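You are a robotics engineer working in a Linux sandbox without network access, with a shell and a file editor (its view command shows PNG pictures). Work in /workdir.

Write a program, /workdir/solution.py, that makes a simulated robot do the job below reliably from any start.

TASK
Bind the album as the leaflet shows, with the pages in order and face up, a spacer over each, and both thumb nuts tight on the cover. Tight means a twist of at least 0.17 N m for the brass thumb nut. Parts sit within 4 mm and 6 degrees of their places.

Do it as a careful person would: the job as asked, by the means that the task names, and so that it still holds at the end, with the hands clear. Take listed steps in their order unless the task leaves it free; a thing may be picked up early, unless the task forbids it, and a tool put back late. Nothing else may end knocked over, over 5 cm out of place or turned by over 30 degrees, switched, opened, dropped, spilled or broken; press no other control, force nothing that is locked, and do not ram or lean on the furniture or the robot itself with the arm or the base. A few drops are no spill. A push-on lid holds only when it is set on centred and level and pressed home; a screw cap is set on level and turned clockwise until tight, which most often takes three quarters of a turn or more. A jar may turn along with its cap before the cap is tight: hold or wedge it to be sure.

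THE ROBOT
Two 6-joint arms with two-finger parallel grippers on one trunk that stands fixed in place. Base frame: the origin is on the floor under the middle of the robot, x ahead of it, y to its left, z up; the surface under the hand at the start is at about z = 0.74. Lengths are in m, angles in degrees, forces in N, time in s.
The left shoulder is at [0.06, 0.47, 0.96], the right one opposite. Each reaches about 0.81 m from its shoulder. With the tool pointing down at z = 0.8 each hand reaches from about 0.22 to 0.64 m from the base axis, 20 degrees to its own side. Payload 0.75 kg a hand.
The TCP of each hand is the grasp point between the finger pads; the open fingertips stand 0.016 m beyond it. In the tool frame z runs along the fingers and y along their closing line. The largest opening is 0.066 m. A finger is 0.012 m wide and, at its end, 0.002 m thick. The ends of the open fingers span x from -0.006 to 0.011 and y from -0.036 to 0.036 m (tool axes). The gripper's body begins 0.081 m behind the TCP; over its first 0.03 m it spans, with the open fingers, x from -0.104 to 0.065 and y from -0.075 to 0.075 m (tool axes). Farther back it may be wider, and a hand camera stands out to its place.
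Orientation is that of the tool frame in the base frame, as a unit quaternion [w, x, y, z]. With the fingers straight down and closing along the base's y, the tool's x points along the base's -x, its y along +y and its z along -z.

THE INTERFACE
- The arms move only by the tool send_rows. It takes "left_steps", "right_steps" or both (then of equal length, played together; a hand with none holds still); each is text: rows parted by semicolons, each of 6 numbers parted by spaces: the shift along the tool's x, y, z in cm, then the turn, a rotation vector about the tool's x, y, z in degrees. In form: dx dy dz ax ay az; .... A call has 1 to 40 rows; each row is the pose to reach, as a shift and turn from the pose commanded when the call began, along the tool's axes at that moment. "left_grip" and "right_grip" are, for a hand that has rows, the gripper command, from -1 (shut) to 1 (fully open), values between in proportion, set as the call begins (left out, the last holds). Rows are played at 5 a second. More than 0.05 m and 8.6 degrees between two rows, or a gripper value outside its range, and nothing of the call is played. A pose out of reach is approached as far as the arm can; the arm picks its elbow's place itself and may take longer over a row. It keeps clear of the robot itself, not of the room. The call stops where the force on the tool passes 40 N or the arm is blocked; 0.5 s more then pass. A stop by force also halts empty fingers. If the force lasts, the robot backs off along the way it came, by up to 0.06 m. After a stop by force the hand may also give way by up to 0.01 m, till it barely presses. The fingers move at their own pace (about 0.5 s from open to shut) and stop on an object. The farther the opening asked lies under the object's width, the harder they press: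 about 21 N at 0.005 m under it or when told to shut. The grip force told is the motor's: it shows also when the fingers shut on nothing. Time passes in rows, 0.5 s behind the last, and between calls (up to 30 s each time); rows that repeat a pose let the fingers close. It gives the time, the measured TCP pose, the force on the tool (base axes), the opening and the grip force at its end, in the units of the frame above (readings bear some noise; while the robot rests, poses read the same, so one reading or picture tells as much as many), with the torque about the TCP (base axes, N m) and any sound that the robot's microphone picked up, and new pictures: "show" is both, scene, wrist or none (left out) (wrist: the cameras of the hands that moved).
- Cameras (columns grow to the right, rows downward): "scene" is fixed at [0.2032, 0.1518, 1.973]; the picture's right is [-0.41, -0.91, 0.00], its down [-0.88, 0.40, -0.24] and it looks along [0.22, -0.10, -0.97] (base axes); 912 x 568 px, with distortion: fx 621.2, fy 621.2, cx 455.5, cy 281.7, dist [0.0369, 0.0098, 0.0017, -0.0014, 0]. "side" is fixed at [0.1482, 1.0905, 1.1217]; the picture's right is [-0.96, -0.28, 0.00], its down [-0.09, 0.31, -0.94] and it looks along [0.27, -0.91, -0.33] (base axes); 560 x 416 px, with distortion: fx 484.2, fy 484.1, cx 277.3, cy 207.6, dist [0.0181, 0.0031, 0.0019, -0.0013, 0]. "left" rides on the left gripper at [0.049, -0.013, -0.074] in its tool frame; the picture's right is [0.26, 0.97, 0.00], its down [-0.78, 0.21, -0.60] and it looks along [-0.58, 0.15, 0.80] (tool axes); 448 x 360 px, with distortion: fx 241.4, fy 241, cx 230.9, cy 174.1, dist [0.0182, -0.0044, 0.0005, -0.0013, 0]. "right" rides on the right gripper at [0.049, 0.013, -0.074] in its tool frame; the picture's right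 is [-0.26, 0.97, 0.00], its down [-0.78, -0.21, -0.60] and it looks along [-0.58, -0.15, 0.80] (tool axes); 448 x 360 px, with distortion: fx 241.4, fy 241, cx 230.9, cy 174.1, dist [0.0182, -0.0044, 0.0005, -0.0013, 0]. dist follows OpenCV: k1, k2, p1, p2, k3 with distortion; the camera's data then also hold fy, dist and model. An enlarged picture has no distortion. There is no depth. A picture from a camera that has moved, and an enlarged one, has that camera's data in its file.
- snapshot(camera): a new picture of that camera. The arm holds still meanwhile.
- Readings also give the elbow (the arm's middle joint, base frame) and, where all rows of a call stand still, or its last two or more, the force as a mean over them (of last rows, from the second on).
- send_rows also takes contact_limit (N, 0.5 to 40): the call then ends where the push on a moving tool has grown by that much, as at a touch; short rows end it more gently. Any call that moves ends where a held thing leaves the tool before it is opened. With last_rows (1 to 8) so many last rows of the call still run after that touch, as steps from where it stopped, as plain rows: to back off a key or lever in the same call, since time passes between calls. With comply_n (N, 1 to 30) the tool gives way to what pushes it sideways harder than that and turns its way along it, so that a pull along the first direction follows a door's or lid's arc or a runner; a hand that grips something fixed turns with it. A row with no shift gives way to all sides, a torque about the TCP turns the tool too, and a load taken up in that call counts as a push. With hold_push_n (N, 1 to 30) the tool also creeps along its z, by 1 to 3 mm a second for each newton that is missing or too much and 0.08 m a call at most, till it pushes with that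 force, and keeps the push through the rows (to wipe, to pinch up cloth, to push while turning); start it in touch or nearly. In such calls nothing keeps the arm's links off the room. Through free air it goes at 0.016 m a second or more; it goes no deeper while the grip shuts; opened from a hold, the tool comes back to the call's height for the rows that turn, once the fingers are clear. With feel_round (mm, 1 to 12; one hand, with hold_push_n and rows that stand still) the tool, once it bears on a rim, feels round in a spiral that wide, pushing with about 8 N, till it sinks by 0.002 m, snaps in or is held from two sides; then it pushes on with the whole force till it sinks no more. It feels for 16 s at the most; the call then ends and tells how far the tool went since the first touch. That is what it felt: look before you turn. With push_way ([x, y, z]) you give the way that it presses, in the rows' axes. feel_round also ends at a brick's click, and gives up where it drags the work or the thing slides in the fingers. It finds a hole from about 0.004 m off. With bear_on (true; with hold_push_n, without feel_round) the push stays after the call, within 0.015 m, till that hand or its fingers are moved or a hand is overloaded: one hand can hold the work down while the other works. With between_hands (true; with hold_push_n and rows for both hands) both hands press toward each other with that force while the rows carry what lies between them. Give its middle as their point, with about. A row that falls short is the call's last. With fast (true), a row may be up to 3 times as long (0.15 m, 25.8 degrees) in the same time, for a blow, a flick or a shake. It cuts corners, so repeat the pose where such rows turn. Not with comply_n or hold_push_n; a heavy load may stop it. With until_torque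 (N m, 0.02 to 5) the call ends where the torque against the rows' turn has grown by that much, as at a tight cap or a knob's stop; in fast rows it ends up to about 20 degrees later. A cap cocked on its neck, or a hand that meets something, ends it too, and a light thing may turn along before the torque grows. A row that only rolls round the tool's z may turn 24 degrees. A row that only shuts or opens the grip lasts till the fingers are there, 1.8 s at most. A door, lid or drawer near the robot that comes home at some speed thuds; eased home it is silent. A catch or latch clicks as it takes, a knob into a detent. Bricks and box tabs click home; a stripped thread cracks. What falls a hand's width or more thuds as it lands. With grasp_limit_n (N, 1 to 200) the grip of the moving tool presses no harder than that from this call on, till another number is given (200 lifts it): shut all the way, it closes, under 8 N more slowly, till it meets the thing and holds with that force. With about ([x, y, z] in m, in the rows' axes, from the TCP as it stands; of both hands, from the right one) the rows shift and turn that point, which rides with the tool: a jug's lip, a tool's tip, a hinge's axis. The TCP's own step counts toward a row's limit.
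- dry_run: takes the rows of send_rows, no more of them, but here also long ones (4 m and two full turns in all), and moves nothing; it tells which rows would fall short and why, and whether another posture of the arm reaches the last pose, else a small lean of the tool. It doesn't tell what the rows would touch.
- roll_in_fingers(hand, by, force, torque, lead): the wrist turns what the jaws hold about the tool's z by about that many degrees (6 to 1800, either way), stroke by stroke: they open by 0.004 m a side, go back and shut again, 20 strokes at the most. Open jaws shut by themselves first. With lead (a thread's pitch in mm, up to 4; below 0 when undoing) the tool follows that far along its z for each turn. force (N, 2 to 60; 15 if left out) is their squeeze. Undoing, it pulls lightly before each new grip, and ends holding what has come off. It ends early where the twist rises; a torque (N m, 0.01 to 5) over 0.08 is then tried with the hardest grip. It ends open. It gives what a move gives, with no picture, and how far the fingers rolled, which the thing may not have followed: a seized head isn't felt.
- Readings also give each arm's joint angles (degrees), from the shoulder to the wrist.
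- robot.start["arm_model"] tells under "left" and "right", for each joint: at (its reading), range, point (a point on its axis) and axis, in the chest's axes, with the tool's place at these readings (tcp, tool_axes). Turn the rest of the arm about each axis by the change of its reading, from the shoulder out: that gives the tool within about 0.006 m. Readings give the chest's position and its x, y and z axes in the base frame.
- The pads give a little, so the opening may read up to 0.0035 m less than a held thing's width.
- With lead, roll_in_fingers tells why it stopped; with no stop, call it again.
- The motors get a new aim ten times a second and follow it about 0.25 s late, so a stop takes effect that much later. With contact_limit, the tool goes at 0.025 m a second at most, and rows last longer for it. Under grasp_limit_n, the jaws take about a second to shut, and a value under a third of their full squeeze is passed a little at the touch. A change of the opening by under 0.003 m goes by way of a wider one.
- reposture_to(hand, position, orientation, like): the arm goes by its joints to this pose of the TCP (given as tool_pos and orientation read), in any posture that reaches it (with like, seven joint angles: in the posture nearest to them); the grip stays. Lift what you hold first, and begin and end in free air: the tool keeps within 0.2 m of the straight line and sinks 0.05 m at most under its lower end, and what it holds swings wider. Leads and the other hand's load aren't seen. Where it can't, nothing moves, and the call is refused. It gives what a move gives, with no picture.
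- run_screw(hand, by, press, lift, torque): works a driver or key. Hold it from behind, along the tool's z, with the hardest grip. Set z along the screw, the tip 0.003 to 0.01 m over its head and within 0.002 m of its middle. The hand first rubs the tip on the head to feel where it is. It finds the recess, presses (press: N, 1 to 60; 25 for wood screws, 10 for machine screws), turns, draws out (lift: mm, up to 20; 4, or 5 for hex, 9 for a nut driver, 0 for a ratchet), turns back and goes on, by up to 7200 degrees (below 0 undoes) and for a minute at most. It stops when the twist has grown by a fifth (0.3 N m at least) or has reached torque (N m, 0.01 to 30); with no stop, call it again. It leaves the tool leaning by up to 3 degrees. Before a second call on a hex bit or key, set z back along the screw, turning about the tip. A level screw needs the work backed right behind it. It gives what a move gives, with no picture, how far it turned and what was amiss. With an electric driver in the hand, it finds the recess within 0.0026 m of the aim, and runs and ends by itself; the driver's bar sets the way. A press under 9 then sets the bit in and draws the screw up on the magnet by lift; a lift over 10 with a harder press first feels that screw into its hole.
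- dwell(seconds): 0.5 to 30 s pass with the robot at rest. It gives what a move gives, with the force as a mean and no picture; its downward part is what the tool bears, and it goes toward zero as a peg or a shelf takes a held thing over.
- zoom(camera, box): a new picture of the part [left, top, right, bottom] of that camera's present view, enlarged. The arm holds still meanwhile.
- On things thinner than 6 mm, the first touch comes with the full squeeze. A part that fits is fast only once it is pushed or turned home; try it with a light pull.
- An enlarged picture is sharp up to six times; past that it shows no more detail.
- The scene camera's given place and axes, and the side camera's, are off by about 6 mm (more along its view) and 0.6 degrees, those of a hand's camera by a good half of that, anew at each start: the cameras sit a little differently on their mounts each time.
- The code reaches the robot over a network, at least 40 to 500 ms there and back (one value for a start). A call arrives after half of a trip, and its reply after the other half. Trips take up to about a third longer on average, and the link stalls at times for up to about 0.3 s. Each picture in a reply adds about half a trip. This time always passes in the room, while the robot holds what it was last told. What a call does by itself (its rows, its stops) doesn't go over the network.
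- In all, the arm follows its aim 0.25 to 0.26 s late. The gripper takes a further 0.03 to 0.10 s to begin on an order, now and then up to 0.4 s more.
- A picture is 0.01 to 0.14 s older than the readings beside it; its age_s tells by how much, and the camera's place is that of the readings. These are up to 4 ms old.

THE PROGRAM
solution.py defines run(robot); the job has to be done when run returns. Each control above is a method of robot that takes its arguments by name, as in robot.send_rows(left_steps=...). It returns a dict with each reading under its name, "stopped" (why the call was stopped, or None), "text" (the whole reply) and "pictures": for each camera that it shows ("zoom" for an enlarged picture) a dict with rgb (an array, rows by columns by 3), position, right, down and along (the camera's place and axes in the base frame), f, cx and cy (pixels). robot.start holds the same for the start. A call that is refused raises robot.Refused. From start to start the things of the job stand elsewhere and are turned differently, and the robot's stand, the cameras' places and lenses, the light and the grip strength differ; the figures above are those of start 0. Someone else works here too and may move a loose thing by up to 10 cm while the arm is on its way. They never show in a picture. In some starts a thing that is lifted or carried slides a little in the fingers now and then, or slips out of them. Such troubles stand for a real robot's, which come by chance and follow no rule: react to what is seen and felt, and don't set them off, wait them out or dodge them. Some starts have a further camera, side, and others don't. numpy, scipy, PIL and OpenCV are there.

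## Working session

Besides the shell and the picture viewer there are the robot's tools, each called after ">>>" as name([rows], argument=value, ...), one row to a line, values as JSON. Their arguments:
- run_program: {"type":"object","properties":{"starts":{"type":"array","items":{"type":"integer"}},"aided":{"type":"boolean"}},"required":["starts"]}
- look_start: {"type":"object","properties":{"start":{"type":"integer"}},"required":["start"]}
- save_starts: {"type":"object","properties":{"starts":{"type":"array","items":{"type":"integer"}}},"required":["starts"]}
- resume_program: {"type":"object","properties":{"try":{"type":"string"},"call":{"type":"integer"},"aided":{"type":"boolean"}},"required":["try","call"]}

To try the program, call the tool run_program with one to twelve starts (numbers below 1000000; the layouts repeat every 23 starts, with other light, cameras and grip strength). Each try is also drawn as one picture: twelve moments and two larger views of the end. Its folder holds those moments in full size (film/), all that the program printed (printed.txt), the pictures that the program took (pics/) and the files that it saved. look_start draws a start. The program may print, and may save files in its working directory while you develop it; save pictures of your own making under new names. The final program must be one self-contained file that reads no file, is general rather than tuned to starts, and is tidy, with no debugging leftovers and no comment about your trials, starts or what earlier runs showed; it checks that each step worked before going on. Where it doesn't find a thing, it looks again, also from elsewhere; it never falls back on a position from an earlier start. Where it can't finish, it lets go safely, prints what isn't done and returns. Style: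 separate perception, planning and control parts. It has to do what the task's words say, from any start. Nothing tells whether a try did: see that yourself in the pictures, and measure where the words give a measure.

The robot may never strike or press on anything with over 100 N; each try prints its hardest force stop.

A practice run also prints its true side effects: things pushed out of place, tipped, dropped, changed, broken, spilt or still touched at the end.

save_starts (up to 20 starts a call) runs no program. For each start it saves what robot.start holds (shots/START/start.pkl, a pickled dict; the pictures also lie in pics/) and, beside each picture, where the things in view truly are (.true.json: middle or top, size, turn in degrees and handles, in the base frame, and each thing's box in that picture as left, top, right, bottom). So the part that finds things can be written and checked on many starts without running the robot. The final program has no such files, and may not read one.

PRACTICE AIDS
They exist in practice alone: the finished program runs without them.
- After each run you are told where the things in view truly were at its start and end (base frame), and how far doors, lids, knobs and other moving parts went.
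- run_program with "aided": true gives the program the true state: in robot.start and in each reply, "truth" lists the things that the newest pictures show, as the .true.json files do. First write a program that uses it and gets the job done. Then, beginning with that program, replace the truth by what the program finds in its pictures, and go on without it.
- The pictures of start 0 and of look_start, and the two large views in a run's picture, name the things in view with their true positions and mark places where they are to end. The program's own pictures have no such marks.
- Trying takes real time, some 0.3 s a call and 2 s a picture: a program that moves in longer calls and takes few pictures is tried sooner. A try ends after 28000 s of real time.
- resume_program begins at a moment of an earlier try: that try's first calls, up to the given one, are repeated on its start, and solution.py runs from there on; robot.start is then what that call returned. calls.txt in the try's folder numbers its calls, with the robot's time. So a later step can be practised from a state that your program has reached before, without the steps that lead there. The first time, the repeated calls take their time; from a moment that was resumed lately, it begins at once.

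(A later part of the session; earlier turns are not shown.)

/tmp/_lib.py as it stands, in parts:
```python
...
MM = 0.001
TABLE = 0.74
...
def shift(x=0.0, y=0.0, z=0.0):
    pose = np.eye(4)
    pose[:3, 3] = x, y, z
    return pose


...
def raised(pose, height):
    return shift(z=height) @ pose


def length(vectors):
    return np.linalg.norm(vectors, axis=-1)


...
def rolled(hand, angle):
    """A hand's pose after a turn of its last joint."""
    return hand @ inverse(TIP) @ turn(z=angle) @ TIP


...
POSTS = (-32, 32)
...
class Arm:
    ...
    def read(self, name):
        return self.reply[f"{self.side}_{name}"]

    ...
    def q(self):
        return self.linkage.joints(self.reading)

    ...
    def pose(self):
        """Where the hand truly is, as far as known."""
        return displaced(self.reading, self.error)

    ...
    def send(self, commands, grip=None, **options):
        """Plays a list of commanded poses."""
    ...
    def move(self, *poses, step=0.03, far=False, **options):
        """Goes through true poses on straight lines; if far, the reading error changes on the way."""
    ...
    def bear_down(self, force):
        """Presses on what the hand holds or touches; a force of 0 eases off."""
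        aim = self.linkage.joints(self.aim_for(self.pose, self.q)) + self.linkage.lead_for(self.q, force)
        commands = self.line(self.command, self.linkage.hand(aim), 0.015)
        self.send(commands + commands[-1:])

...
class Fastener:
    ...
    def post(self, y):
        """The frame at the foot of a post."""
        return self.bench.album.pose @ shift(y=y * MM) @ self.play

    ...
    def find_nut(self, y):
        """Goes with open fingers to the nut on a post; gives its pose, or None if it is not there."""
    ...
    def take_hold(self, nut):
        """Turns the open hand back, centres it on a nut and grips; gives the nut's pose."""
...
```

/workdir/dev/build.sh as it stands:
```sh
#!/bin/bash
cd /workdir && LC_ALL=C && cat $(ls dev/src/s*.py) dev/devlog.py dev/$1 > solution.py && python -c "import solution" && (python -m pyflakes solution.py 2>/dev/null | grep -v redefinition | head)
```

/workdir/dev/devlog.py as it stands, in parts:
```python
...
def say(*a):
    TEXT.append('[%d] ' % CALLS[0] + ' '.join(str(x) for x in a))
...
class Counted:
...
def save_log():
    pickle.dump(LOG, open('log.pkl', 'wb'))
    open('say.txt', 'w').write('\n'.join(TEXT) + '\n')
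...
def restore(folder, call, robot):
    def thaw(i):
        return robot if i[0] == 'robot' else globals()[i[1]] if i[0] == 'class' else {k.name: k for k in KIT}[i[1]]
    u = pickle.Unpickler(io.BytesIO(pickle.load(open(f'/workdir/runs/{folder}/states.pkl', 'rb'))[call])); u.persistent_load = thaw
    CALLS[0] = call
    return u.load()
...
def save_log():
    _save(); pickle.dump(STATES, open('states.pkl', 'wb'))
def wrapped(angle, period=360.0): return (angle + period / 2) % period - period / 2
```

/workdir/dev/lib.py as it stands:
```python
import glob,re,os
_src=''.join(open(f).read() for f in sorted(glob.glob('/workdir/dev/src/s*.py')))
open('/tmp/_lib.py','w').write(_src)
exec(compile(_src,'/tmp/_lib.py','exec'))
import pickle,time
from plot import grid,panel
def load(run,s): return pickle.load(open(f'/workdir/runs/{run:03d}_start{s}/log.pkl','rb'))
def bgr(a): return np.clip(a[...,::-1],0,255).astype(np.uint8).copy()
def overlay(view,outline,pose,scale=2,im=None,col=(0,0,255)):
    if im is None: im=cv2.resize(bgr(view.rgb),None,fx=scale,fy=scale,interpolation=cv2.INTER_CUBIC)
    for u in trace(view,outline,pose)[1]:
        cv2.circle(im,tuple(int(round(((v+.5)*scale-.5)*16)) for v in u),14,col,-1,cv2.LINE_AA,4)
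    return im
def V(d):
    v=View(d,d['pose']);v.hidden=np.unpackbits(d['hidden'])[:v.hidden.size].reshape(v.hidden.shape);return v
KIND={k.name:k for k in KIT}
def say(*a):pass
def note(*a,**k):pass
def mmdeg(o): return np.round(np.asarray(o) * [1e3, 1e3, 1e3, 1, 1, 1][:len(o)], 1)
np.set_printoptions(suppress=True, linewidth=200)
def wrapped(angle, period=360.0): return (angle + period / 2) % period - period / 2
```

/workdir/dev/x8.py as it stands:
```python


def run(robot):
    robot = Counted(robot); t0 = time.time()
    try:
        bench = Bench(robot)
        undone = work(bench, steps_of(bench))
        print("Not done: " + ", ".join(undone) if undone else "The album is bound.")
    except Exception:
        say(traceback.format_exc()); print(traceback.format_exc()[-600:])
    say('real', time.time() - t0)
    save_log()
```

```bash
cd /workdir/dev; cat > x15.py <<'E'


def run(robot):
    robot = Counted(robot); t0 = time.time()
    try:
        bench, steps = restore('053_start158', 626, robot)
        F = steps[0][1].func.__self__; arm = F.arm; F.firm_tries = 0
        steps[0][1]()
        def state(tag):
            T = arm.reply['truth']; p = arm.pose[:2, 3]
            cov = [t for t in T if 'cover' in t['name']]; N = [t for t in T if 'nut' in t['name'] and length(np.array(t['centre'][:2]) - p) < .025]
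            say(tag, 'q6 %.1f' % arm.q[5], 'Mz', arm.read('moment')[2], 'Fz', arm.read('force')[2], 'z %.1f' % ((arm.pose[2, 3] - TABLE) / MM), 'op', arm.read('opening'), 'nut-cover', N and cov and wrapped(N[0]['yaw'] - cov[0]['yaw']), 'cover', cov and cov[0]['yaw'])
        for y in POSTS:
            F.STROKE = 150
            nut = F.find_nut(y); nut = F.post(y) @ shift(z=F.SEATED + 1.0 * MM)
            F.STROKE = 0
            for way, n, step in ((-1, 22, 5), (1, 28, 4)):
                nut = F.take_hold(nut); z = arm.pose[2, 3]
                arm.bear_down(6.0)
                for i in range(n):
                    arm.send([rolled(arm.command, way * step)], show='wrist'); state('EXP %d' % way)
                hand = arm.pose; arm.move(hand, hand, raised(hand, z - hand[2, 3]), grip=F.OPEN)
    except Exception:
        say(traceback.format_exc()); print(traceback.format_exc()[-600:])
    say('real', time.time() - t0)
    save_log()
E
./build.sh x15.py
```

```text
(no output)
```

>>> resume_program(try="053_start158", call=626, aided=true)

```text
start 158: the program ran to its end; ended at 1784 s after 145 calls; force stops 0; side effects: none; picture: runs/055_start158/film.png
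truly, at the start (base frame, m): album back middle [0.537, 0.092, 0.777], turned 179.0 degrees; orange album page middle [0.306, 0.253, 0.745], turned -85.0 degrees; album spacer middle [0.647, -0.168, 0.744], turned -72.0 degrees; green album page middle [0.301, -0.088, 0.745], turned -96.0 degrees; album spacer middle [0.523, -0.093, 0.744], turned -63.0 degrees; purple album page middle [0.524, 0.51, 0.745], turned -55.0 degrees; album spacer middle [0.443, -0.222, 0.744], turned 88.0 degrees; yellow album page middle [0.322, 0.448, 0.745], turned -94.0 degrees; album spacer middle [0.561, -0.443, 0.744], turned 22.0 degrees; pink album page middle [0.473, 0.273, 0.745], turned -86.0 degrees; album spacer middle [0.427, -0.316, 0.744], turned -18.0 degrees; album cover middle [0.292, -0.336, 0.747], turned -91.0 degrees; brass thumb nut middle [0.575, 0.234, 0.746], turned -16.0 degrees; brass thumb nut middle [0.435, -0.045, 0.746], turned -173.0 degrees
truly, at the end (base frame, m): album back middle [0.46, -0.289, 0.777], turned -61.0 degrees; orange album page middle [0.464, -0.295, 0.75], turned -61.0 degrees; album spacer middle [0.431, -0.235, 0.795], turned 119.0 degrees; green album page middle [0.464, -0.295, 0.761], turned -61.0 degrees; album spacer middle [0.43, -0.235, 0.762], turned 118.0 degrees; purple album page middle [0.463, -0.295, 0.772], turned -61.0 degrees; album spacer middle [0.43, -0.235, 0.784], turned 119.0 degrees; yellow album page middle [0.463, -0.296, 0.783], turned -62.0 degrees; album spacer middle [0.43, -0.236, 0.751], turned -62.0 degrees; pink album page middle [0.463, -0.295, 0.794], turned -61.0 degrees; album spacer middle [0.431, -0.235, 0.773], turned -61.0 degrees; album cover middle [0.46, -0.289, 0.807], turned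 -62.0 degrees; brass thumb nut middle [0.458, -0.22, 0.811], turned -53.0 degrees; brass thumb nut middle [0.402, -0.25, 0.811], turned -167.0 degrees
```

```bash
cd /workdir/runs; grep "EXP\|stroke" 055_start158/say.txt | awk '/EXP/{printf "%s q%s M%s n%s op%s | ", $3,$5,$7,$15,$13*1000; if(++k%5==0)print ""; next}{print}'
```

```text
[635] stroke 0.24 True 33 [2.9, 1.0, 12.2] 0.0219 [0.08, -0.01, -0.08] z 71.7 -0.7 -5.6 -0.3
-1 q-4.8 M-0.36 n-111.0 op21.6 | -1 q-10.1 M-0.26 n-111.0 op21.9 | -1 q-15.4 M-0.29 n-111.0 op22.4 | -1 q-20.3 M-0.26 n-110.0 op22.7 | -1 q-25.7 M-0.15 n-110.0 op22.4 | 
-1 q-30.4 M-0.14 n-110.0 op21.6 | -1 q-35.5 M-0.12 n-109.0 op21.1 | -1 q-40.7 M-0.17 n-109.0 op20.8 | -1 q-45.7 M-0.19 n-108.0 op20.8 | -1 q-49.8 M-0.3 n-107.0 op20.5 | 
-1 q-55.2 M-0.27 n-102.0 op20.5 | -1 q-60.4 M-0.23 n-97.0 op20.5 | -1 q-65.3 M-0.3 n-92.0 op20.5 | -1 q-70.2 M-0.22 n-88.0 op20.5 | -1 q-75.2 M-0.22 n-83.0 op20.3 | 
-1 q-80.4 M-0.14 n-78.0 op20.3 | -1 q-85.5 M-0.15 n-73.0 op20.3 | -1 q-90.6 M-0.09 n-68.0 op20.3 | -1 q-95.8 M-0.1 n-63.0 op20.3 | -1 q-100.5 M-0.13 n-59.0 op20.3 | 
-1 q-105.4 M-0.15 n-54.0 op20.3 | -1 q-110.7 M-0.06 n-49.0 op20.3 | 1 q2.4 M0.13 n-52.0 op23 | 1 q7.3 M0.08 n-56.0 op23 | 1 q10.7 M0.13 n-60.0 op23 | 
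1 q14.7 M0.15 n-64.0 op23 | 1 q18.8 M0.14 n-68.0 op23 | 1 q22.3 M0.19 n-71.0 op23 | 1 q26.7 M0.2 n-76.0 op23 | 1 q30.7 M0.2 n-79.0 op23 | 
1 q34.4 M0.22 n-82.0 op23 | 1 q38.5 M0.16 n-82.0 op23 | 1 q42.2 M0.2 n-83.0 op23 | 1 q46.9 M0.07 n-83.0 op22.7 | 1 q51.0 M-0.02 n-83.0 op22.1 | 
1 q55.2 M0.04 n-82.0 op21.6 | 1 q58.7 M0.15 n-82.0 op21.3 | 1 q62.2 M0.2 n-84.0 op21.3 | 1 q66.6 M0.27 n-88.0 op21.3 | 1 q70.8 M0.23 n-92.0 op21.3 | 
1 q74.7 M0.25 n-95.0 op21.6 | 1 q78.7 M0.23 n-98.0 op21.6 | 1 q82.7 M0.26 n-101.0 op21.6 | 1 q86.4 M0.35 n-101.0 op21.9 | 1 q90.7 M0.25 n-101.0 op22.1 | 
1 q94.6 M0.22 n-101.0 op22.4 | 1 q98.7 M0.2 n-101.0 op22.4 | 1 q102.4 M0.33 n-104.0 op21.9 | 1 q107.2 M0.17 n-106.0 op21.3 | 1 q111.0 M0.18 n-106.0 op20.8 | 
-1 q-5.5 M-0.24 n11.0 op22.7 | -1 q-10.2 M-0.28 n11.0 op23 | -1 q-15.7 M-0.16 n11.0 op23 | -1 q-20.9 M-0.14 n11.0 op22.7 | -1 q-26.1 M0.0 n11.0 op22.1 | 
-1 q-30.7 M-0.09 n11.0 op21.6 | -1 q-35.4 M-0.18 n11.0 op21.3 | -1 q-40.2 M-0.28 n12.0 op21.6 | -1 q-45.3 M-0.32 n12.0 op21.9 | -1 q-50.3 M-0.28 n13.0 op22.4 | 
-1 q-55.4 M-0.26 n13.0 op22.4 | -1 q-60.6 M-0.1 n13.0 op21.9 | -1 q-65.9 M-0.09 n13.0 op21.1 | -1 q-70.7 M-0.15 n13.0 op20.5 | -1 q-75.8 M-0.21 n14.0 op20.3 | 
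-1 q-80.6 M-0.22 n14.0 op19.7 | -1 q-85.4 M-0.34 n18.0 op19.7 | -1 q-90.3 M-0.31 n22.0 op19.7 | -1 q-94.9 M-0.31 n27.0 op19.7 | -1 q-100.4 M-0.22 n32.0 op19.4 | 
-1 q-105.3 M-0.22 n38.0 op19.4 | -1 q-111.0 M-0.11 n42.0 op19.4 | 1 q3.3 M0.12 n42.0 op22.7 | 1 q7.6 M0.12 n42.0 op22.1 | 1 q11.8 M0.08 n42.0 op21.6 | 
1 q15.5 M0.15 n42.0 op21.3 | 1 q19.6 M0.11 n42.0 op21.3 | 1 q23.6 M0.17 n43.0 op21.3 | 1 q27.6 M0.15 n40.0 op21.3 | 1 q31.8 M0.23 n38.0 op21.3 | 
1 q35.2 M0.15 n36.0 op21.3 | 1 q39.3 M0.17 n36.0 op21.6 | 1 q43.3 M0.28 n34.0 op21.1 | 1 q47.5 M0.27 n30.0 op21.1 | 1 q51.2 M0.27 n27.0 op21.1 | 
1 q55.2 M0.29 n23.0 op21.1 | 1 q59.1 M0.29 n19.0 op21.1 | 1 q63.5 M0.32 n16.0 op21.1 | 1 q67.0 M0.34 n14.0 op21.1 | 1 q71.3 M0.34 n12.0 op21.3 | 
1 q76.1 M0.15 n11.0 op20.3 | 1 q79.5 M0.11 n11.0 op19.7 | 1 q83.4 M0.2 n11.0 op19.2 | 1 q87.3 M0.25 n11.0 op18.6 | 1 q91.8 M0.05 n11.0 op18.1 | 
1 q95.2 M0.31 n11.0 op17.8 | 1 q99.1 M0.45 n10.0 op17.8 | 1 q103.4 M0.1 n9.0 op15.4 | 1 q107.5 M0.07 n9.0 op13.5 | 1 q111.4 M0.15 n9.0 op12.4 | 
```

```bash
cd /workdir/dev; ./build.sh x8.py
```

```text
(no output)
```

>>> run_program(starts=[203,213,214,215,216,217,218,219,220,221,222,223], aided=true)

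```text
start 203: the program ran to its end; ended at 1741 s after 682 calls; force stops 0; side effects: none; picture: runs/056_start203/film.png
truly, at the start (base frame, m): album back middle [0.512, 0.068, 0.777], turned 79.0 degrees; orange album page middle [0.296, 0.256, 0.745], turned -86.0 degrees; album spacer middle [0.503, -0.076, 0.744], turned -96.0 degrees; green album page middle [0.309, -0.167, 0.745], turned -89.0 degrees; album spacer middle [0.461, -0.14, 0.744], turned -102.0 degrees; purple album page middle [0.559, 0.51, 0.745], turned -102.0 degrees; album spacer middle [0.591, -0.385, 0.744], turned 110.0 degrees; yellow album page middle [0.306, 0.554, 0.745], turned 74.0 degrees; album spacer middle [0.486, -0.26, 0.744], turned -93.0 degrees; pink album page middle [0.508, 0.284, 0.745], turned -94.0 degrees; album spacer middle [0.472, -0.322, 0.744], turned -90.0 degrees; album cover middle [0.325, -0.357, 0.747], turned -76.0 degrees; brass thumb nut middle [0.385, 0.025, 0.746], turned -127.0 degrees; brass thumb nut middle [0.414, -0.045, 0.746], turned 177.0 degrees; album leaflet middle [0.744, -0.016, 0.873], turned -95.0 degrees
truly, at the end (base frame, m): album back middle [0.473, -0.283, 0.777], turned -71.0 degrees; orange album page middle [0.475, -0.289, 0.75], turned -72.0 degrees; album spacer middle [0.454, -0.224, 0.762], turned 108.0 degrees; green album page middle [0.474, -0.29, 0.761], turned -72.0 degrees; album spacer middle [0.454, -0.224, 0.751], turned 109.0 degrees; purple album page middle [0.475, -0.289, 0.772], turned -72.0 degrees; album spacer middle [0.453, -0.225, 0.773], turned -72.0 degrees; yellow album page middle [0.475, -0.289, 0.783], turned -71.0 degrees; album spacer middle [0.453,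 -0.224, 0.795], turned -71.0 degrees; pink album page middle [0.475, -0.29, 0.794], turned -72.0 degrees; album spacer middle [0.454, -0.225, 0.784], turned 108.0 degrees; album cover middle [0.474, -0.282, 0.807], turned -71.0 degrees; brass thumb nut middle [0.484, -0.214, 0.811], turned -171.0 degrees; brass thumb nut middle [0.423, -0.234, 0.811], turned 150.0 degrees
While fastening nut 1: the nut is not on its post
The album is bound.

start 213: the program ran to its end; ended at 1573 s after 686 calls; force stops 0; side effects: none; picture: runs/056_start213/film.png
truly, at the start (base frame, m): album back middle [0.43, 0.147, 0.777], turned -90.0 degrees; orange album page middle [0.278, 0.227, 0.745], turned -105.0 degrees; album spacer middle [0.501, -0.011, 0.744], turned -20.0 degrees; green album page middle [0.265, -0.042, 0.745], turned 3.0 degrees; album spacer middle [0.406, -0.137, 0.744], turned -90.0 degrees; purple album page middle [0.5, 0.58, 0.745], turned 101.0 degrees; album spacer middle [0.553, -0.194, 0.744], turned -149.0 degrees; yellow album page middle [0.24, 0.553, 0.745], turned 84.0 degrees; album spacer middle [0.425, -0.183, 0.744], turned -91.0 degrees; pink album page middle [0.5, 0.346, 0.745], turned 97.0 degrees; album spacer middle [0.438, -0.362, 0.744], turned 51.0 degrees; album cover middle [0.262, -0.227, 0.747], turned -103.0 degrees; brass thumb nut middle [0.53, 0.119, 0.746], turned -76.0 degrees; brass thumb nut middle [0.263, 0.078, 0.746], turned 33.0 degrees; album leaflet middle [0.718, 0.115, 0.873], turned -81.0 degrees
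truly, at the end (base frame, m): album back middle [0.383, -0.328, 0.777], turned -104.0 degrees; orange album page middle [0.382, -0.334, 0.75], turned -105.0 degrees; album spacer middle [0.399, -0.268, 0.795], turned -104.0 degrees; green album page middle [0.382, -0.335, 0.761], turned -104.0 degrees; album spacer middle [0.398, -0.268, 0.762], turned 76.0 degrees; purple album page middle [0.381, -0.334, 0.772], turned -104.0 degrees; album spacer middle [0.398, -0.268, 0.773], turned 76.0 degrees; yellow album page middle [0.382, -0.334, 0.783], turned -104.0 degrees; album spacer middle [0.398, -0.269, 0.784], turned 76.0 degrees; pink album page middle [0.382, -0.335, 0.794], turned -105.0 degrees; album spacer middle [0.398, -0.268, 0.751], turned 76.0 degrees; album cover middle [0.383, -0.327, 0.807], turned -104.0 degrees; brass thumb nut middle [0.429, -0.276, 0.811], turned 179.0 degrees; brass thumb nut middle [0.367, -0.26, 0.811], turned -65.0 degrees
The album is bound.

start 214: the program ran to its end; ended at 1383 s after 575 calls; force stops 0; side effects: none; picture: runs/056_start214/film.png
truly, at the start (base frame, m): album back middle [0.455, 0.028, 0.777], turned -8.0 degrees; orange album page middle [0.319, 0.225, 0.745], turned -79.0 degrees; album spacer middle [0.473, -0.184, 0.744], turned -94.0 degrees; green album page middle [0.328, -0.226, 0.745], turned -103.0 degrees; album spacer middle [0.482, -0.091, 0.744], turned -118.0 degrees; purple album page middle [0.522, 0.453, 0.745], turned -172.0 degrees; album spacer middle [0.591, -0.254, 0.744], turned -67.0 degrees; yellow album page middle [0.31, 0.434, 0.745], turned -108.0 degrees; album spacer middle [0.522, -0.341, 0.744], turned -97.0 degrees; pink album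 page middle [0.532, 0.196, 0.745], turned -170.0 degrees; album spacer middle [0.499, -0.447, 0.744], turned 156.0 degrees; album cover middle [0.316, -0.415, 0.747], turned -168.0 degrees; brass thumb nut middle [0.318, -0.039, 0.746], turned -70.0 degrees; brass thumb nut middle [0.28, 0.016, 0.746], turned -35.0 degrees
truly, at the end (base frame, m): album back middle [0.322, -0.245, 0.777], turned -83.0 degrees; orange album page middle [0.322, -0.251, 0.75], turned -83.0 degrees; album spacer middle [0.313, -0.183, 0.773], turned 97.0 degrees; green album page middle [0.322, -0.252, 0.761], turned -83.0 degrees; album spacer middle [0.314, -0.184, 0.784], turned 97.0 degrees; purple album page middle [0.322, -0.251, 0.772], turned -83.0 degrees; album spacer middle [0.314, -0.184, 0.795], turned 97.0 degrees; yellow album page middle [0.321, -0.251, 0.783], turned -83.0 degrees; album spacer middle [0.314, -0.184, 0.751], turned 97.0 degrees; pink album page middle [0.322, -0.251, 0.794], turned -83.0 degrees; album spacer middle [0.314, -0.184, 0.762], turned -83.0 degrees; album cover middle [0.321, -0.245, 0.807], turned -83.0 degrees; brass thumb nut middle [0.282, -0.188, 0.811], turned -139.0 degrees; brass thumb nut middle [0.346, -0.18, 0.811], turned -59.0 degrees
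The album is bound.

start 215: the program ran to its end; ended at 2197 s after 830 calls; force stops 0; side effects: none; picture: runs/056_start215/film.png
truly, at the start (base frame, m): album back middle [0.421, 0.175, 0.777], turned -97.0 degrees; orange album page middle [0.309, 0.381, 0.745], turned -86.0 degrees; album spacer middle [0.559, 0.174, 0.744], turned -19.0 degrees; green album page middle [0.309, -0.047, 0.745], turned -105.0 degrees; album spacer middle [0.505, -0.326, 0.744], turned -90.0 degrees; purple album page middle [0.613, 0.621, 0.745], turned 8.0 degrees; album spacer middle [0.477, -0.04, 0.744], turned -73.0 degrees; yellow album page middle [0.286, 0.586, 0.745], turned -90.0 degrees; album spacer middle [0.483, -0.135, 0.744], turned 65.0 degrees; pink album page middle [0.514, 0.42, 0.745], turned -173.0 degrees; album spacer middle [0.542, -0.226, 0.744], turned -123.0 degrees; album cover middle [0.308, -0.251, 0.747], turned -79.0 degrees; brass thumb nut middle [0.245, 0.124, 0.746], turned 166.0 degrees; brass thumb nut middle [0.422, 0.044, 0.746], turned -15.0 degrees; album leaflet middle [0.74, 0.1, 0.873], turned -83.0 degrees
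truly, at the end (base frame, m): album back middle [0.356, -0.278, 0.777], turned -88.0 degrees; orange album page middle [0.356, -0.284, 0.75], turned -88.0 degrees; album spacer middle [0.354, -0.217, 0.795], turned 91.0 degrees; green album page middle [0.356, -0.285, 0.761], turned -89.0 degrees; album spacer middle [0.354, -0.216, 0.773], turned 92.0 degrees; purple album page middle [0.355, -0.285, 0.772], turned -88.0 degrees; album spacer middle [0.354, -0.216, 0.784], turned 92.0 degrees; yellow album page middle [0.356, -0.284, 0.783], turned -88.0 degrees; album spacer middle [0.354, -0.216, 0.751], turned -88.0 degrees; pink album page middle [0.356, -0.285, 0.794], turned -88.0 degrees; album spacer middle [0.354, -0.216, 0.762], turned 91.0 degrees; album cover middle [0.355, -0.278, 0.807], turned -89.0 degrees; brass thumb nut middle [0.386, -0.215, 0.811], turned 66.0 degrees; brass thumb nut middle [0.322, -0.217, 0.811], turned -124.0 degrees
While setting out the back: the right arm was stopped in row 9 (right hand): the held thing left the tool; the commanded pose is now the measured one
While threading the orange page: the left arm was stopped in row 8 (left hand): the held thing left the tool; the commanded pose is now the measured one
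While fastening nut 1: the right arm was stopped in row 9 (right hand): the held thing left the tool; the commanded pose is now the measured one
While checking the nuts: the right arm was stopped in row 1 (right hand): the held thing left the tool; the commanded pose is now the measured one
The album is bound.

start 216: the program ran to its end; ended at 1447 s after 589 calls; force stops 0; side effects: none; picture: runs/056_start216/film.png
truly, at the start (base frame, m): album back middle [0.535, 0.029, 0.777], turned 7.0 degrees; orange album page middle [0.399, 0.228, 0.745], turned -89.0 degrees; album spacer middle [0.683, -0.123, 0.744], turned 139.0 degrees; green album page middle [0.406, -0.178, 0.745], turned -179.0 degrees; album spacer middle [0.631, -0.476, 0.744], turned 133.0 degrees; purple album page middle [0.602, 0.459, 0.745], turned -134.0 degrees; album spacer middle [0.685, -0.205, 0.744], turned -92.0 degrees; yellow album page middle [0.417, 0.422, 0.745], turned -102.0 degrees; album spacer middle [0.604, -0.273, 0.744], turned -111.0 degrees; pink album page middle [0.609, 0.244, 0.745], turned -115.0 degrees; album spacer middle [0.743, -0.384, 0.744], turned -110.0 degrees; album cover middle [0.403, -0.358, 0.747], turned -91.0 degrees; brass thumb nut middle [0.359, -0.049, 0.746], turned 4.0 degrees; brass thumb nut middle [0.38, 0.018, 0.746], turned 130.0 degrees
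truly, at the end (base frame, m): album back middle [0.413, -0.271, 0.777], turned -90.0 degrees; orange album page middle [0.413, -0.277, 0.75], turned -90.0 degrees; album spacer middle [0.413, -0.209, 0.795], turned -90.0 degrees; green album page middle [0.412, -0.277, 0.761], turned -91.0 degrees; album spacer middle [0.413, -0.209, 0.751], turned 89.0 degrees; purple album page middle [0.412, -0.277, 0.772], turned -91.0 degrees; album spacer middle [0.414, -0.209, 0.773], turned 89.0 degrees; yellow album page middle [0.412, -0.277, 0.783], turned -91.0 degrees; album spacer middle [0.413, -0.209, 0.762], turned 89.0 degrees; pink album page middle [0.412, -0.277, 0.794], turned -91.0 degrees; album spacer middle [0.414, -0.209, 0.784], turned 90.0 degrees; album cover middle [0.412, -0.271, 0.807], turned -90.0 degrees; brass thumb nut middle [0.381, -0.209, 0.811], turned -52.0 degrees; brass thumb nut middle [0.483, -0.397, 0.751], turned 124.0 degrees
While fastening nut 2: the nut is not where it was
While fastening nut 2: the nut is not where it was
While fastening nut 2: the nut is not where it was
While fastening nut 2: the nut is not where it was
While fastening nut 2: the nut is not where it was
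While fastening nut 2: the nut is not where it was
Not done: fastening nut 2, checking the nuts

start 217: the program ran to its end; ended at 1564 s after 667 calls; force stops 0; side effects: none; picture: runs/056_start217/film.png
truly, at the start (base frame, m): album back middle [0.566, 0.019, 0.777], turned 3.0 degrees; orange album page middle [0.384, 0.191, 0.745], turned -81.0 degrees; album spacer middle [0.632, -0.159, 0.744], turned 178.0 degrees; green album page middle [0.346, -0.172, 0.745], turned -97.0 degrees; album spacer middle [0.536, -0.32, 0.744], turned -92.0 degrees; purple album page middle [0.582, 0.501, 0.745], turned -48.0 degrees; album spacer middle [0.405, 0.033, 0.744], turned 146.0 degrees; yellow album page middle [0.363, 0.453, 0.745], turned -77.0 degrees; album spacer middle [0.559, -0.441, 0.744], turned -92.0 degrees; pink album page middle [0.567, 0.201, 0.745], turned 15.0 degrees; album spacer middle [0.565, -0.137, 0.744], turned 165.0 degrees; album cover middle [0.341, -0.374, 0.747], turned -92.0 degrees; brass thumb nut middle [0.499, -0.121, 0.746], turned -175.0 degrees; brass thumb nut middle [0.336, -0.056, 0.746], turned -177.0 degrees
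truly, at the end (base frame, m): album back middle [0.498, -0.293, 0.777], turned -60.0 degrees; orange album page middle [0.503, -0.298, 0.75], turned -60.0 degrees; album spacer middle [0.468, -0.238, 0.795], turned 119.0 degrees; green album page middle [0.501, -0.299, 0.761], turned -60.0 degrees; album spacer middle [0.467, -0.239, 0.762], turned 119.0 degrees; purple album page middle [0.501, -0.298, 0.772], turned -61.0 degrees; album spacer middle [0.468, -0.239, 0.751], turned -61.0 degrees; yellow album page middle [0.502, -0.298, 0.783], turned -60.0 degrees; album spacer middle [0.468, -0.238, 0.773], turned 119.0 degrees; pink album page middle [0.501, -0.298, 0.794], turned -60.0 degrees; album spacer middle [0.468, -0.238, 0.784], turned -60.0 degrees; album cover middle [0.498, -0.293, 0.807], turned -61.0 degrees; brass thumb nut middle [0.495, -0.223, 0.811], turned 177.0 degrees; brass thumb nut middle [0.44, -0.255, 0.811], turned -167.0 degrees
The album is bound.

start 218: the program ran to its end; ended at 1795 s after 724 calls; force stops 0; side effects: none; picture: runs/056_start218/film.png
truly, at the start (base frame, m): album back middle [0.526, 0.157, 0.777], turned 140.0 degrees; orange album page middle [0.369, 0.358, 0.745], turned -83.0 degrees; album spacer middle [0.492, -0.012, 0.744], turned -12.0 degrees; green album page middle [0.344, -0.07, 0.745], turned -87.0 degrees; album spacer middle [0.626, -0.28, 0.744], turned 91.0 degrees; purple album page middle [0.562, 0.593, 0.745], turned 133.0 degrees; album spacer middle [0.555, -0.1, 0.744], turned 94.0 degrees; yellow album page middle [0.347, 0.62, 0.745], turned 77.0 degrees; album spacer middle [0.59, -0.168, 0.744], turned -74.0 degrees; pink album page middle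 [0.588, 0.368, 0.745], turned 143.0 degrees; album spacer middle [0.499, -0.254, 0.744], turned -99.0 degrees; album cover middle [0.365, -0.298, 0.747], turned 96.0 degrees; brass thumb nut middle [0.304, 0.231, 0.746], turned 35.0 degrees; brass thumb nut middle [0.39, 0.112, 0.746], turned 104.0 degrees
truly, at the end (base frame, m): album back middle [0.334, -0.247, 0.777], turned -87.0 degrees; orange album page middle [0.335, -0.253, 0.75], turned -86.0 degrees; album spacer middle [0.33, -0.185, 0.773], turned 93.0 degrees; green album page middle [0.334, -0.254, 0.761], turned -87.0 degrees; album spacer middle [0.33, -0.185, 0.762], turned -87.0 degrees; purple album page middle [0.334, -0.253, 0.772], turned -86.0 degrees; album spacer middle [0.33, -0.185, 0.784], turned -86.0 degrees; yellow album page middle [0.334, -0.254, 0.783], turned -86.0 degrees; album spacer middle [0.33, -0.185, 0.795], turned 93.0 degrees; pink album page middle [0.333, -0.253, 0.794], turned -87.0 degrees; album spacer middle [0.33, -0.186, 0.751], turned 94.0 degrees; album cover middle [0.334, -0.247, 0.807], turned -87.0 degrees; brass thumb nut middle [0.362, -0.183, 0.811], turned -33.0 degrees; brass thumb nut middle [0.298, -0.187, 0.811], turned 39.0 degrees
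The album is bound.

start 219: the program ran to its end; ended at 1506 s after 622 calls; force stops 0; side effects: none; picture: runs/056_start219/film.png
truly, at the start (base frame, m): album back middle [0.492, -0.018, 0.777], turned -91.0 degrees; orange album page middle [0.36, 0.201, 0.745], turned -2.0 degrees; album spacer middle [0.349, 0.041, 0.744], turned -97.0 degrees; green album page middle [0.369, -0.262, 0.745], turned -105.0 degrees; album spacer middle [0.612, -0.262, 0.744], turned -108.0 degrees; purple album page middle [0.613, 0.383, 0.745], turned -133.0 degrees; album spacer middle [0.618, -0.407, 0.744], turned -118.0 degrees; yellow album page middle [0.375, 0.384, 0.745], turned -90.0 degrees; album spacer middle [0.519, -0.19, 0.744], turned 93.0 degrees; pink album page middle [0.535, 0.173, 0.745], turned -96.0 degrees; album spacer middle [0.513, -0.544, 0.744], turned 174.0 degrees; album cover middle [0.37, -0.541, 0.747], turned -107.0 degrees; brass thumb nut middle [0.39, -0.045, 0.746], turned -147.0 degrees; brass thumb nut middle [0.311, 0.096, 0.746], turned -170.0 degrees
truly, at the end (base frame, m): album back middle [0.396, -0.264, 0.777], turned -55.0 degrees; orange album page middle [0.401, -0.269, 0.75], turned -55.0 degrees; album spacer middle [0.361, -0.213, 0.795], turned 125.0 degrees; green album page middle [0.4, -0.27, 0.761], turned -56.0 degrees; album spacer middle [0.361, -0.213, 0.784], turned 125.0 degrees; purple album page middle [0.399, -0.269, 0.772], turned -56.0 degrees; album spacer middle [0.361, -0.213, 0.773], turned 125.0 degrees; yellow album page middle [0.4, -0.269, 0.783], turned -55.0 degrees; album spacer middle [0.361, -0.213, 0.762], turned -56.0 degrees; pink album page middle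 [0.399, -0.269, 0.794], turned -55.0 degrees; album spacer middle [0.361, -0.212, 0.751], turned -55.0 degrees; album cover middle [0.397, -0.263, 0.807], turned -55.0 degrees; brass thumb nut middle [0.335, -0.231, 0.811], turned 141.0 degrees; brass thumb nut middle [0.387, -0.195, 0.811], turned 158.0 degrees
The album is bound.

start 220: the program ran to its end; ended at 1779 s after 709 calls; force stops 0; side effects: none; picture: runs/056_start220/film.png
truly, at the start (base frame, m): album back middle [0.426, 0.175, 0.777], turned -78.0 degrees; orange album page middle [0.299, 0.373, 0.745], turned -83.0 degrees; album spacer middle [0.58, -0.107, 0.744], turned -105.0 degrees; green album page middle [0.321, -0.018, 0.745], turned -89.0 degrees; album spacer middle [0.546, -0.046, 0.744], turned -93.0 degrees; purple album page middle [0.48, 0.599, 0.745], turned 90.0 degrees; album spacer middle [0.231, 0.012, 0.744], turned 178.0 degrees; yellow album page middle [0.297, 0.59, 0.745], turned -92.0 degrees; album spacer middle [0.586, 0.093, 0.744], turned -93.0 degrees; pink album page middle [0.475, 0.379, 0.745], turned 20.0 degrees; album spacer middle [0.462, -0.249, 0.744], turned 10.0 degrees; album cover middle [0.3, -0.341, 0.747], turned -79.0 degrees; brass thumb nut middle [0.578, 0.208, 0.746], turned -54.0 degrees; brass thumb nut middle [0.262, 0.135, 0.746], turned 60.0 degrees
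truly, at the end (base frame, m): album back middle [0.452, -0.274, 0.777], turned -64.0 degrees; orange album page middle [0.455, -0.281, 0.75], turned -64.0 degrees; album spacer middle [0.425, -0.218, 0.773], turned 116.0 degrees; green album page middle [0.454, -0.28, 0.761], turned -64.0 degrees; album spacer middle [0.424, -0.219, 0.784], turned 116.0 degrees; purple album page middle [0.454, -0.28, 0.772], turned -64.0 degrees; album spacer middle [0.424, -0.218, 0.762], turned 116.0 degrees; yellow album page middle [0.454, -0.28, 0.783], turned -64.0 degrees; album spacer middle [0.425, -0.218, 0.795], turned 116.0 degrees; pink album page middle [0.455, -0.28, 0.794], turned -64.0 degrees; album spacer middle [0.425, -0.219, 0.751], turned 116.0 degrees; album cover middle [0.451, -0.274, 0.807], turned -64.0 degrees; brass thumb nut middle [0.453, -0.205, 0.811], turned -70.0 degrees; brass thumb nut middle [0.396, -0.233, 0.811], turned 53.0 degrees
The album is bound.

start 221: the program ran to its end; ended at 1738 s after 759 calls; force stops 0; side effects: none; picture: runs/056_start221/film.png
truly, at the start (base frame, m): album back middle [0.48, -0.039, 0.777], turned 89.0 degrees; orange album page middle [0.361, 0.153, 0.745], turned -104.0 degrees; album spacer middle [0.483, -0.199, 0.744], turned 177.0 degrees; green album page middle [0.39, -0.266, 0.745], turned -84.0 degrees; album spacer middle [0.629, -0.064, 0.744], turned -21.0 degrees; purple album page middle [0.679, 0.396, 0.745], turned 115.0 degrees; album spacer middle [0.632, -0.193, 0.744], turned 114.0 degrees; yellow album page middle [0.398, 0.365, 0.745], turned -79.0 degrees; album spacer middle [0.543, -0.354, 0.744], turned -123.0 degrees; pink album page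 middle [0.522, 0.171, 0.745], turned 85.0 degrees; album spacer middle [0.667, -0.446, 0.744], turned 80.0 degrees; album cover middle [0.387, -0.485, 0.747], turned -9.0 degrees; brass thumb nut middle [0.312, 0.015, 0.746], turned 165.0 degrees; brass thumb nut middle [0.309, -0.032, 0.746], turned -1.0 degrees
truly, at the end (base frame, m): album back middle [0.387, -0.25, 0.777], turned -90.0 degrees; orange album page middle [0.387, -0.256, 0.75], turned -90.0 degrees; album spacer middle [0.387, -0.187, 0.751], turned 90.0 degrees; green album page middle [0.387, -0.257, 0.761], turned -90.0 degrees; album spacer middle [0.386, -0.188, 0.795], turned 90.0 degrees; purple album page middle [0.387, -0.256, 0.772], turned -90.0 degrees; album spacer middle [0.387, -0.187, 0.784], turned -90.0 degrees; yellow album page middle [0.387, -0.256, 0.783], turned -90.0 degrees; album spacer middle [0.386, -0.188, 0.762], turned 90.0 degrees; pink album page middle [0.387, -0.256, 0.794], turned -90.0 degrees; album spacer middle [0.386, -0.187, 0.773], turned -90.0 degrees; album cover middle [0.386, -0.25, 0.807], turned -90.0 degrees; brass thumb nut middle [0.418, -0.188, 0.811], turned 108.0 degrees; brass thumb nut middle [0.354, -0.188, 0.811], turned -86.0 degrees
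While threading the orange page: the right arm was stopped in row 10 (right hand): the held thing left the tool; the commanded pose is now the measured one
While threading the purple page: the purple page does not go on the posts
The album is bound.

start 222: the program ran to its end; ended at 1636 s after 681 calls; force stops 0; side effects: none; picture: runs/056_start222/film.png
truly, at the start (base frame, m): album back middle [0.49, 0.082, 0.777], turned -85.0 degrees; orange album page middle [0.429, 0.304, 0.745], turned 87.0 degrees; album spacer middle [0.625, 0.069, 0.744], turned 160.0 degrees; green album page middle [0.356, -0.095, 0.745], turned 164.0 degrees; album spacer middle [0.518, -0.127, 0.744], turned -61.0 degrees; purple album page middle [0.59, 0.532, 0.745], turned -102.0 degrees; album spacer middle [0.632, -0.141, 0.744], turned 32.0 degrees; yellow album page middle [0.363, 0.503, 0.745], turned -84.0 degrees; album spacer middle [0.564, -0.359, 0.744], turned -89.0 degrees; pink album page middle [0.599, 0.328, 0.745], turned -176.0 degrees; album spacer middle [0.552, -0.292, 0.744], turned -76.0 degrees; album cover middle [0.366, -0.32, 0.747], turned -77.0 degrees; brass thumb nut middle [0.595, -0.027, 0.746], turned -153.0 degrees; brass thumb nut middle [0.619, 0.191, 0.746], turned -113.0 degrees
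truly, at the end (base frame, m): album back middle [0.512, -0.267, 0.777], turned -55.0 degrees; orange album page middle [0.517, -0.272, 0.75], turned -55.0 degrees; album spacer middle [0.477, -0.216, 0.795], turned 125.0 degrees; green album page middle [0.516, -0.272, 0.761], turned -55.0 degrees; album spacer middle [0.477, -0.215, 0.773], turned 125.0 degrees; purple album page middle [0.516, -0.273, 0.772], turned -55.0 degrees; album spacer middle [0.477, -0.216, 0.784], turned -55.0 degrees; yellow album page middle [0.515, -0.273, 0.783], turned -56.0 degrees; album spacer middle [0.478, -0.216, 0.751], turned 125.0 degrees; pink album page middle [0.516, -0.272, 0.794], turned -55.0 degrees; album spacer middle [0.477, -0.216, 0.762], turned 125.0 degrees; album cover middle [0.512, -0.266, 0.807], turned -55.0 degrees; brass thumb nut middle [0.451, -0.234, 0.811], turned -169.0 degrees; brass thumb nut middle [0.503, -0.198, 0.811], turned -124.0 degrees
While threading the spacer: the fingers missed the spacer
The album is bound.

start 223: the program ran to its end; ended at 1661 s after 660 calls; force stops 0; side effects: none; picture: runs/056_start223/film.png
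truly, at the start (base frame, m): album back middle [0.492, 0.068, 0.777], turned -177.0 degrees; orange album page middle [0.349, 0.315, 0.745], turned -94.0 degrees; album spacer middle [0.47, 0.173, 0.744], turned 108.0 degrees; green album page middle [0.353, -0.094, 0.745], turned -92.0 degrees; album spacer middle [0.353, 0.072, 0.744], turned -13.0 degrees; purple album page middle [0.496, 0.459, 0.745], turned 94.0 degrees; album spacer middle [0.64, -0.09, 0.744], turned -116.0 degrees; yellow album page middle [0.304, 0.521, 0.745], turned -88.0 degrees; album spacer middle [0.576, -0.195, 0.744], turned 139.0 degrees; pink album page middle [0.52, 0.286, 0.745], turned -167.0 degrees; album spacer middle [0.502, -0.325, 0.744], turned -109.0 degrees; album cover middle [0.308, -0.289, 0.747], turned -90.0 degrees; brass thumb nut middle [0.367, 0.189, 0.746], turned 4.0 degrees; brass thumb nut middle [0.272, 0.061, 0.746], turned -3.0 degrees; album leaflet middle [0.74, 0.185, 0.873], turned -85.0 degrees
truly, at the end (base frame, m): album back middle [0.438, -0.295, 0.777], turned -88.0 degrees; orange album page middle [0.439, -0.301, 0.75], turned -88.0 degrees; album spacer middle [0.436, -0.232, 0.795], turned -89.0 degrees; green album page middle [0.438, -0.301, 0.761], turned -89.0 degrees; album spacer middle [0.437, -0.233, 0.773], turned 92.0 degrees; purple album page middle [0.438, -0.301, 0.772], turned -89.0 degrees; album spacer middle [0.436, -0.232, 0.784], turned 91.0 degrees; yellow album page middle [0.437, -0.301, 0.783], turned -89.0 degrees; album spacer middle [0.437, -0.233, 0.762], turned -89.0 degrees; pink album page middle [0.439, -0.3, 0.794], turned -88.0 degrees; album spacer middle [0.437, -0.232, 0.751], turned -88.0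 degrees; album cover middle [0.438, -0.294, 0.807], turned -89.0 degrees; brass thumb nut middle [0.468, -0.232, 0.811], turned -72.0 degrees; brass thumb nut middle [0.404, -0.233, 0.811], turned -64.0 degrees
The album is bound.
```

```bash
cd /workdir/runs; awk '/fastening nut 2/{f=1} f' 056_start216/say.txt | cut -c1-200 | head -60; cd ../dev; python - <<'E'
from lib import *
L=load(56,216);n=0;last=None
for tag,d in L:
    if tag=='call':
        n+=1
        r=d['reply']
        if n>500:
            T=[(t['centre'],t['yaw'],t['tilt']) for t in r.get('truth',[]) if 'nut' in t['name'] and t['centre'][2]<0.8]
            if T and T!=last: print(n,d['name'],r.get('right_tool_pos'),r.get('right_opening'),T); last=T
E
```

```text
[544] CHECKPOINT fastening nut 2
[544] move nut right tilt 0  [ 0.553 -0.336] -> None
[545] look right nut grid True quality 0.40 moved [-43.9  88.2  -0.   -0.   -0.    0. ] err [ 0.  -0.1  1.3  0. ]
[545] TROUBLE fastening nut 2 the nut is not where it was 
[549] map album 0.79 [ 1.3 -0.9  0.8  0.   0.  -0.5]
[549] map 1 of 1 [('nut', np.float64(0.53))]
[549] move nut right tilt 0  [ 0.478 -0.398] -> None
[550] look right nut grid True quality 0.70 moved [ 3.4  2.7 -0.  -0.  -0.  -0.1] err [-0.1  0.3  1.7 -0.1]
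[550] TROUBLE fastening nut 2 the nut is not where it was 
[554] map album 0.79 [ 1.3 -0.9  0.8  0.   0.  -0.5]
[554] map 1 of 1 [('nut', np.float64(0.53))]
[554] move nut right tilt 0  [ 0.479 -0.399] -> None
[555] look right nut grid True quality 0.99 moved [ 2.5  1.9 -0.  -0.  -0.   0.1] err [ 0.3 -0.2  1.4 -0.2]
[555] TROUBLE fastening nut 2 the nut is not where it was 
[559] map album 0.79 [ 1.2 -0.9  0.8  0.   0.  -0.4]
[559] map 0 of 1 []
[560] map album 0.79 [ 1.2 -0.9  0.8  0.   0.  -0.5]
[560] map 0 of 1 []
[561] scan right ['nut']
[562] scan right ['nut']
[563] scan right ['nut']
[564] scan right []
[564] move nut right tilt 0  [ 0.48  -0.398] -> None
[565] look right nut grid True quality 0.96 moved [-0.4  1.5  0.   0.   0.  -0.1] err [-0.   0.3  1.7  0. ]
[565] TROUBLE fastening nut 2 the nut is not where it was 
[569] map album 0.79 [ 1.2 -0.9  0.8  0.   0.  -0.4]
[569] map 0 of 1 []
[570] map album 0.79 [ 1.2 -0.8  0.8  0.   0.  -0.5]
[570] map 0 of 1 []
[571] scan right ['nut']
[572] scan right ['nut']
[573] scan right ['nut']
[574] scan right []
[574] move nut right tilt 0  [ 0.481 -0.398] -> None
[575] look right nut grid True quality 0.92 moved [-0.3  1.4 -0.   0.   0.  -0.2] err [-0.2  0.2  1.5 -0. ]
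[575] TROUBLE fastening nut 2 the nut is not where it was 
[579] map album 0.79 [ 1.2 -0.9  0.8  0.   0.  -0.4]
[579] map 0 of 1 []
[580] map album 0.79 [ 1.3 -0.9  0.8  0.   0.  -0.5]
[580] map 0 of 1 []
[581] scan right ['nut']
[582] scan right ['nut']
[583] scan right ['nut']
[584] scan right []
[584] move nut right tilt 0  [ 0.48  -0.398] -> None
[585] look right nut grid True quality 0.89 moved [ 0.4  1.9 -0.   0.   0.   0. ] err [-0.   0.1  1.4 -0.1]
[585] TROUBLE fastening nut 2 the nut is not where it was 
[589] map album 0.79 [ 1.2 -0.9  0.8  0.   0.  -0.4]
[589] map 0 of 1 []
[589] real 1343.2258784770966
501 send_rows [0.3863, -0.2015, 0.8284] 0.0502 [([0.483, -0.397, 0.751], 124.0, 90)]
```

```bash
cd /workdir/dev; python - <<'E'
from lib import *
L=load(56,216);n=0;last=None
for tag,d in L:
    if tag=='call':
        n+=1
        r=d['reply']
        T=[(tuple(t['centre']),t['yaw'],t['tilt']) for t in r.get('truth',[]) if 'nut' in t['name'] and t['centre'][2]<0.8]
        if len(T)>0 and (last is None or set(T)-last): print(n,d['name'],r.get('right_tool_pos'),r.get('right_opening'),T); last=(last or set())|set(T)
E
grep -n "nut" ../runs/056_start216/say.txt | head -30 | cut -c1-200; cat d2.py
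```

```text
1 reposture_to [0.3865, -0.4678, 1.15] 0.066 [((0.359, -0.049, 0.746), 4.0, 0), ((0.38, 0.018, 0.746), 130.0, 0)]
58 send_rows [0.3752, 0.0238, 0.7618] 0.0226 [((0.359, -0.049, 0.746), 4.0, 0), ((0.38, 0.018, 0.746), 129.0, 0)]
59 send_rows [0.5493, -0.3358, 0.7812] 0.0226 [((0.359, -0.049, 0.746), 4.0, 0), ((0.551, -0.338, 0.767), 99.0, 1)]
60 send_rows [0.5511, -0.3362, 0.7598] 0.0226 [((0.359, -0.049, 0.746), 4.0, 0), ((0.552, -0.338, 0.746), 99.0, 1)]
61 send_rows [0.551, -0.3358, 0.7588] 0.0416 [((0.359, -0.049, 0.746), 4.0, 0), ((0.553, -0.338, 0.746), 99.0, 0)]
399 send_rows [0.4623, -0.5571, 0.7764] 0.0214 [((0.359, -0.049, 0.746), 4.0, 0), ((0.483, -0.399, 0.751), 123.0, 90)]
445 send_rows [0.4341, -0.4617, 0.7606] 0.0332 [((0.359, -0.049, 0.746), 4.0, 0), ((0.483, -0.397, 0.751), 124.0, 90)]
466 send_rows [0.3557, -0.0396, 0.7612] 0.0224 [((0.359, -0.048, 0.746), 3.0, 0), ((0.483, -0.397, 0.751), 124.0, 90)]
37:[52] move nut right tilt -10  [0.38 0.02] -> (array([ 0.555, -0.338]), -30)
38:[54] look right nut grid True quality 1.80 moved [-2.4  5.   0.   0.  -0.  -0. ] err [-2.5 -1.5  0.7 -0. ]
39:[55] look right nut grid True quality 1.79 moved [-0.2  0.1  0.  -0.  -0.   0.4] err [-2.2 -1.6  0.7 -0.2]
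307:[459] CHECKPOINT fastening nut 1
308:[459] move nut right tilt 0  [ 0.359 -0.046] -> None
309:[462] look right nut grid True quality 1.74 moved [-2.8  5.5  0.1  0.   0.  -0. ] err [-0.4 -1.1  1.   0. ]
310:[463] look right nut grid True quality 1.69 moved [-0.   0.4  0.2  0.   0.  -0.3] err [-0.6 -1.3  1.  -0.1]
315:[469] held nut share 0.99 [0.1 0.9 0.2 0.  0.  0. ]
318:[469] nut rel [ -0.72   0.39 119.44   0.15   0.09  -0.18]
319:[471] held nut share 1.00 [-0.  -0.1  0.1  0.   0.  -0. ]
321:[471] nut rel [ 0.96 -0.94 76.87 -0.5  -0.39 -1.43]
329:[479] held nut share 1.00 [-0.   0.  -0.1 -0.   0.  -0. ]
331:[479] nut rel [-0.11  0.32 70.06  0.07  0.18 -0.14]
381:[544] CHECKPOINT fastening nut 2
382:[544] move nut right tilt 0  [ 0.553 -0.336] -> None
383:[545] look right nut grid True quality 0.40 moved [-43.9  88.2  -0.   -0.   -0.    0. ] err [ 0.  -0.1  1.3  0. ]
384:[545] TROUBLE fastening nut 2 the nut is not where it was 
386:[549] map 1 of 1 [('nut', np.float64(0.53))]
387:[549] move nut right tilt 0  [ 0.478 -0.398] -> None
388:[550] look right nut grid True quality 0.70 moved [ 3.4  2.7 -0.  -0.  -0.  -0.1] err [-0.1  0.3  1.7 -0.1]
389:[550] TROUBLE fastening nut 2 the nut is not where it was 
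391:[554] map 1 of 1 [('nut', np.float64(0.53))]
392:[554] move nut right tilt 0  [ 0.479 -0.399] -> None
393:[555] look right nut grid True quality 0.99 moved [ 2.5  1.9 -0.  -0.  -0.   0.1] err [ 0.3 -0.2  1.4 -0.2]
394:[555] TROUBLE fastening nut 2 the nut is not where it was 
399:[561] scan right ['nut']
400:[562] scan right ['nut']
401:[563] scan right ['nut']
403:[564] move nut right tilt 0  [ 0.48  -0.398] -> None
404:[565] look right nut grid True quality 0.96 moved [-0.4  1.5  0.   0.   0.  -0.1] err [-0.   0.3  1.7  0. ]
"""d2.py run start call... : pictures noted at these calls, with overlays"""
from lib import *
import sys
run,s=int(sys.argv[1]),int(sys.argv[2]);want=list(map(int,sys.argv[3:]))
L=load(run,s);n=int(os.environ.get('N0',0));out=[]
for tag,d in L:
    if tag=='call': n+=1;continue
    if n in want and 'view' in d:
        v=V(d['view']);sc=520/v.size[0];im=None
        if tag=='sight': im=overlay(v,KIND[d['kind']].outline,d['part'],sc)
        elif tag=='look': im=overlay(v,KIND[d['kind']].outline,d['pose'],sc)
        elif tag=='cover': im=overlay(v,COVER.outline,d['pose'],sc)
        elif tag=='nut': im=overlay(v,NUT.outline,d['pose'],sc)
        if im is None: im=cv2.resize(bgr(v.rgb),None,fx=sc,fy=sc)
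        im=cv2.copyMakeBorder(im,0,60,0,0,0)[:420,:520];im=cv2.copyMakeBorder(im,0,420-len(im),0,520-im.shape[1],0)
        cv2.putText(im,f'{n} {tag}',(5,20),0,.7,(0,255,255),2);out.append(im)
out=out[:9];out+=[0*out[0]]*(-len(out)%3)
cv2.imwrite('/tmp/a.png',np.vstack([np.hstack(out[i:i+3]) for i in range(0,len(out),3)]))
```

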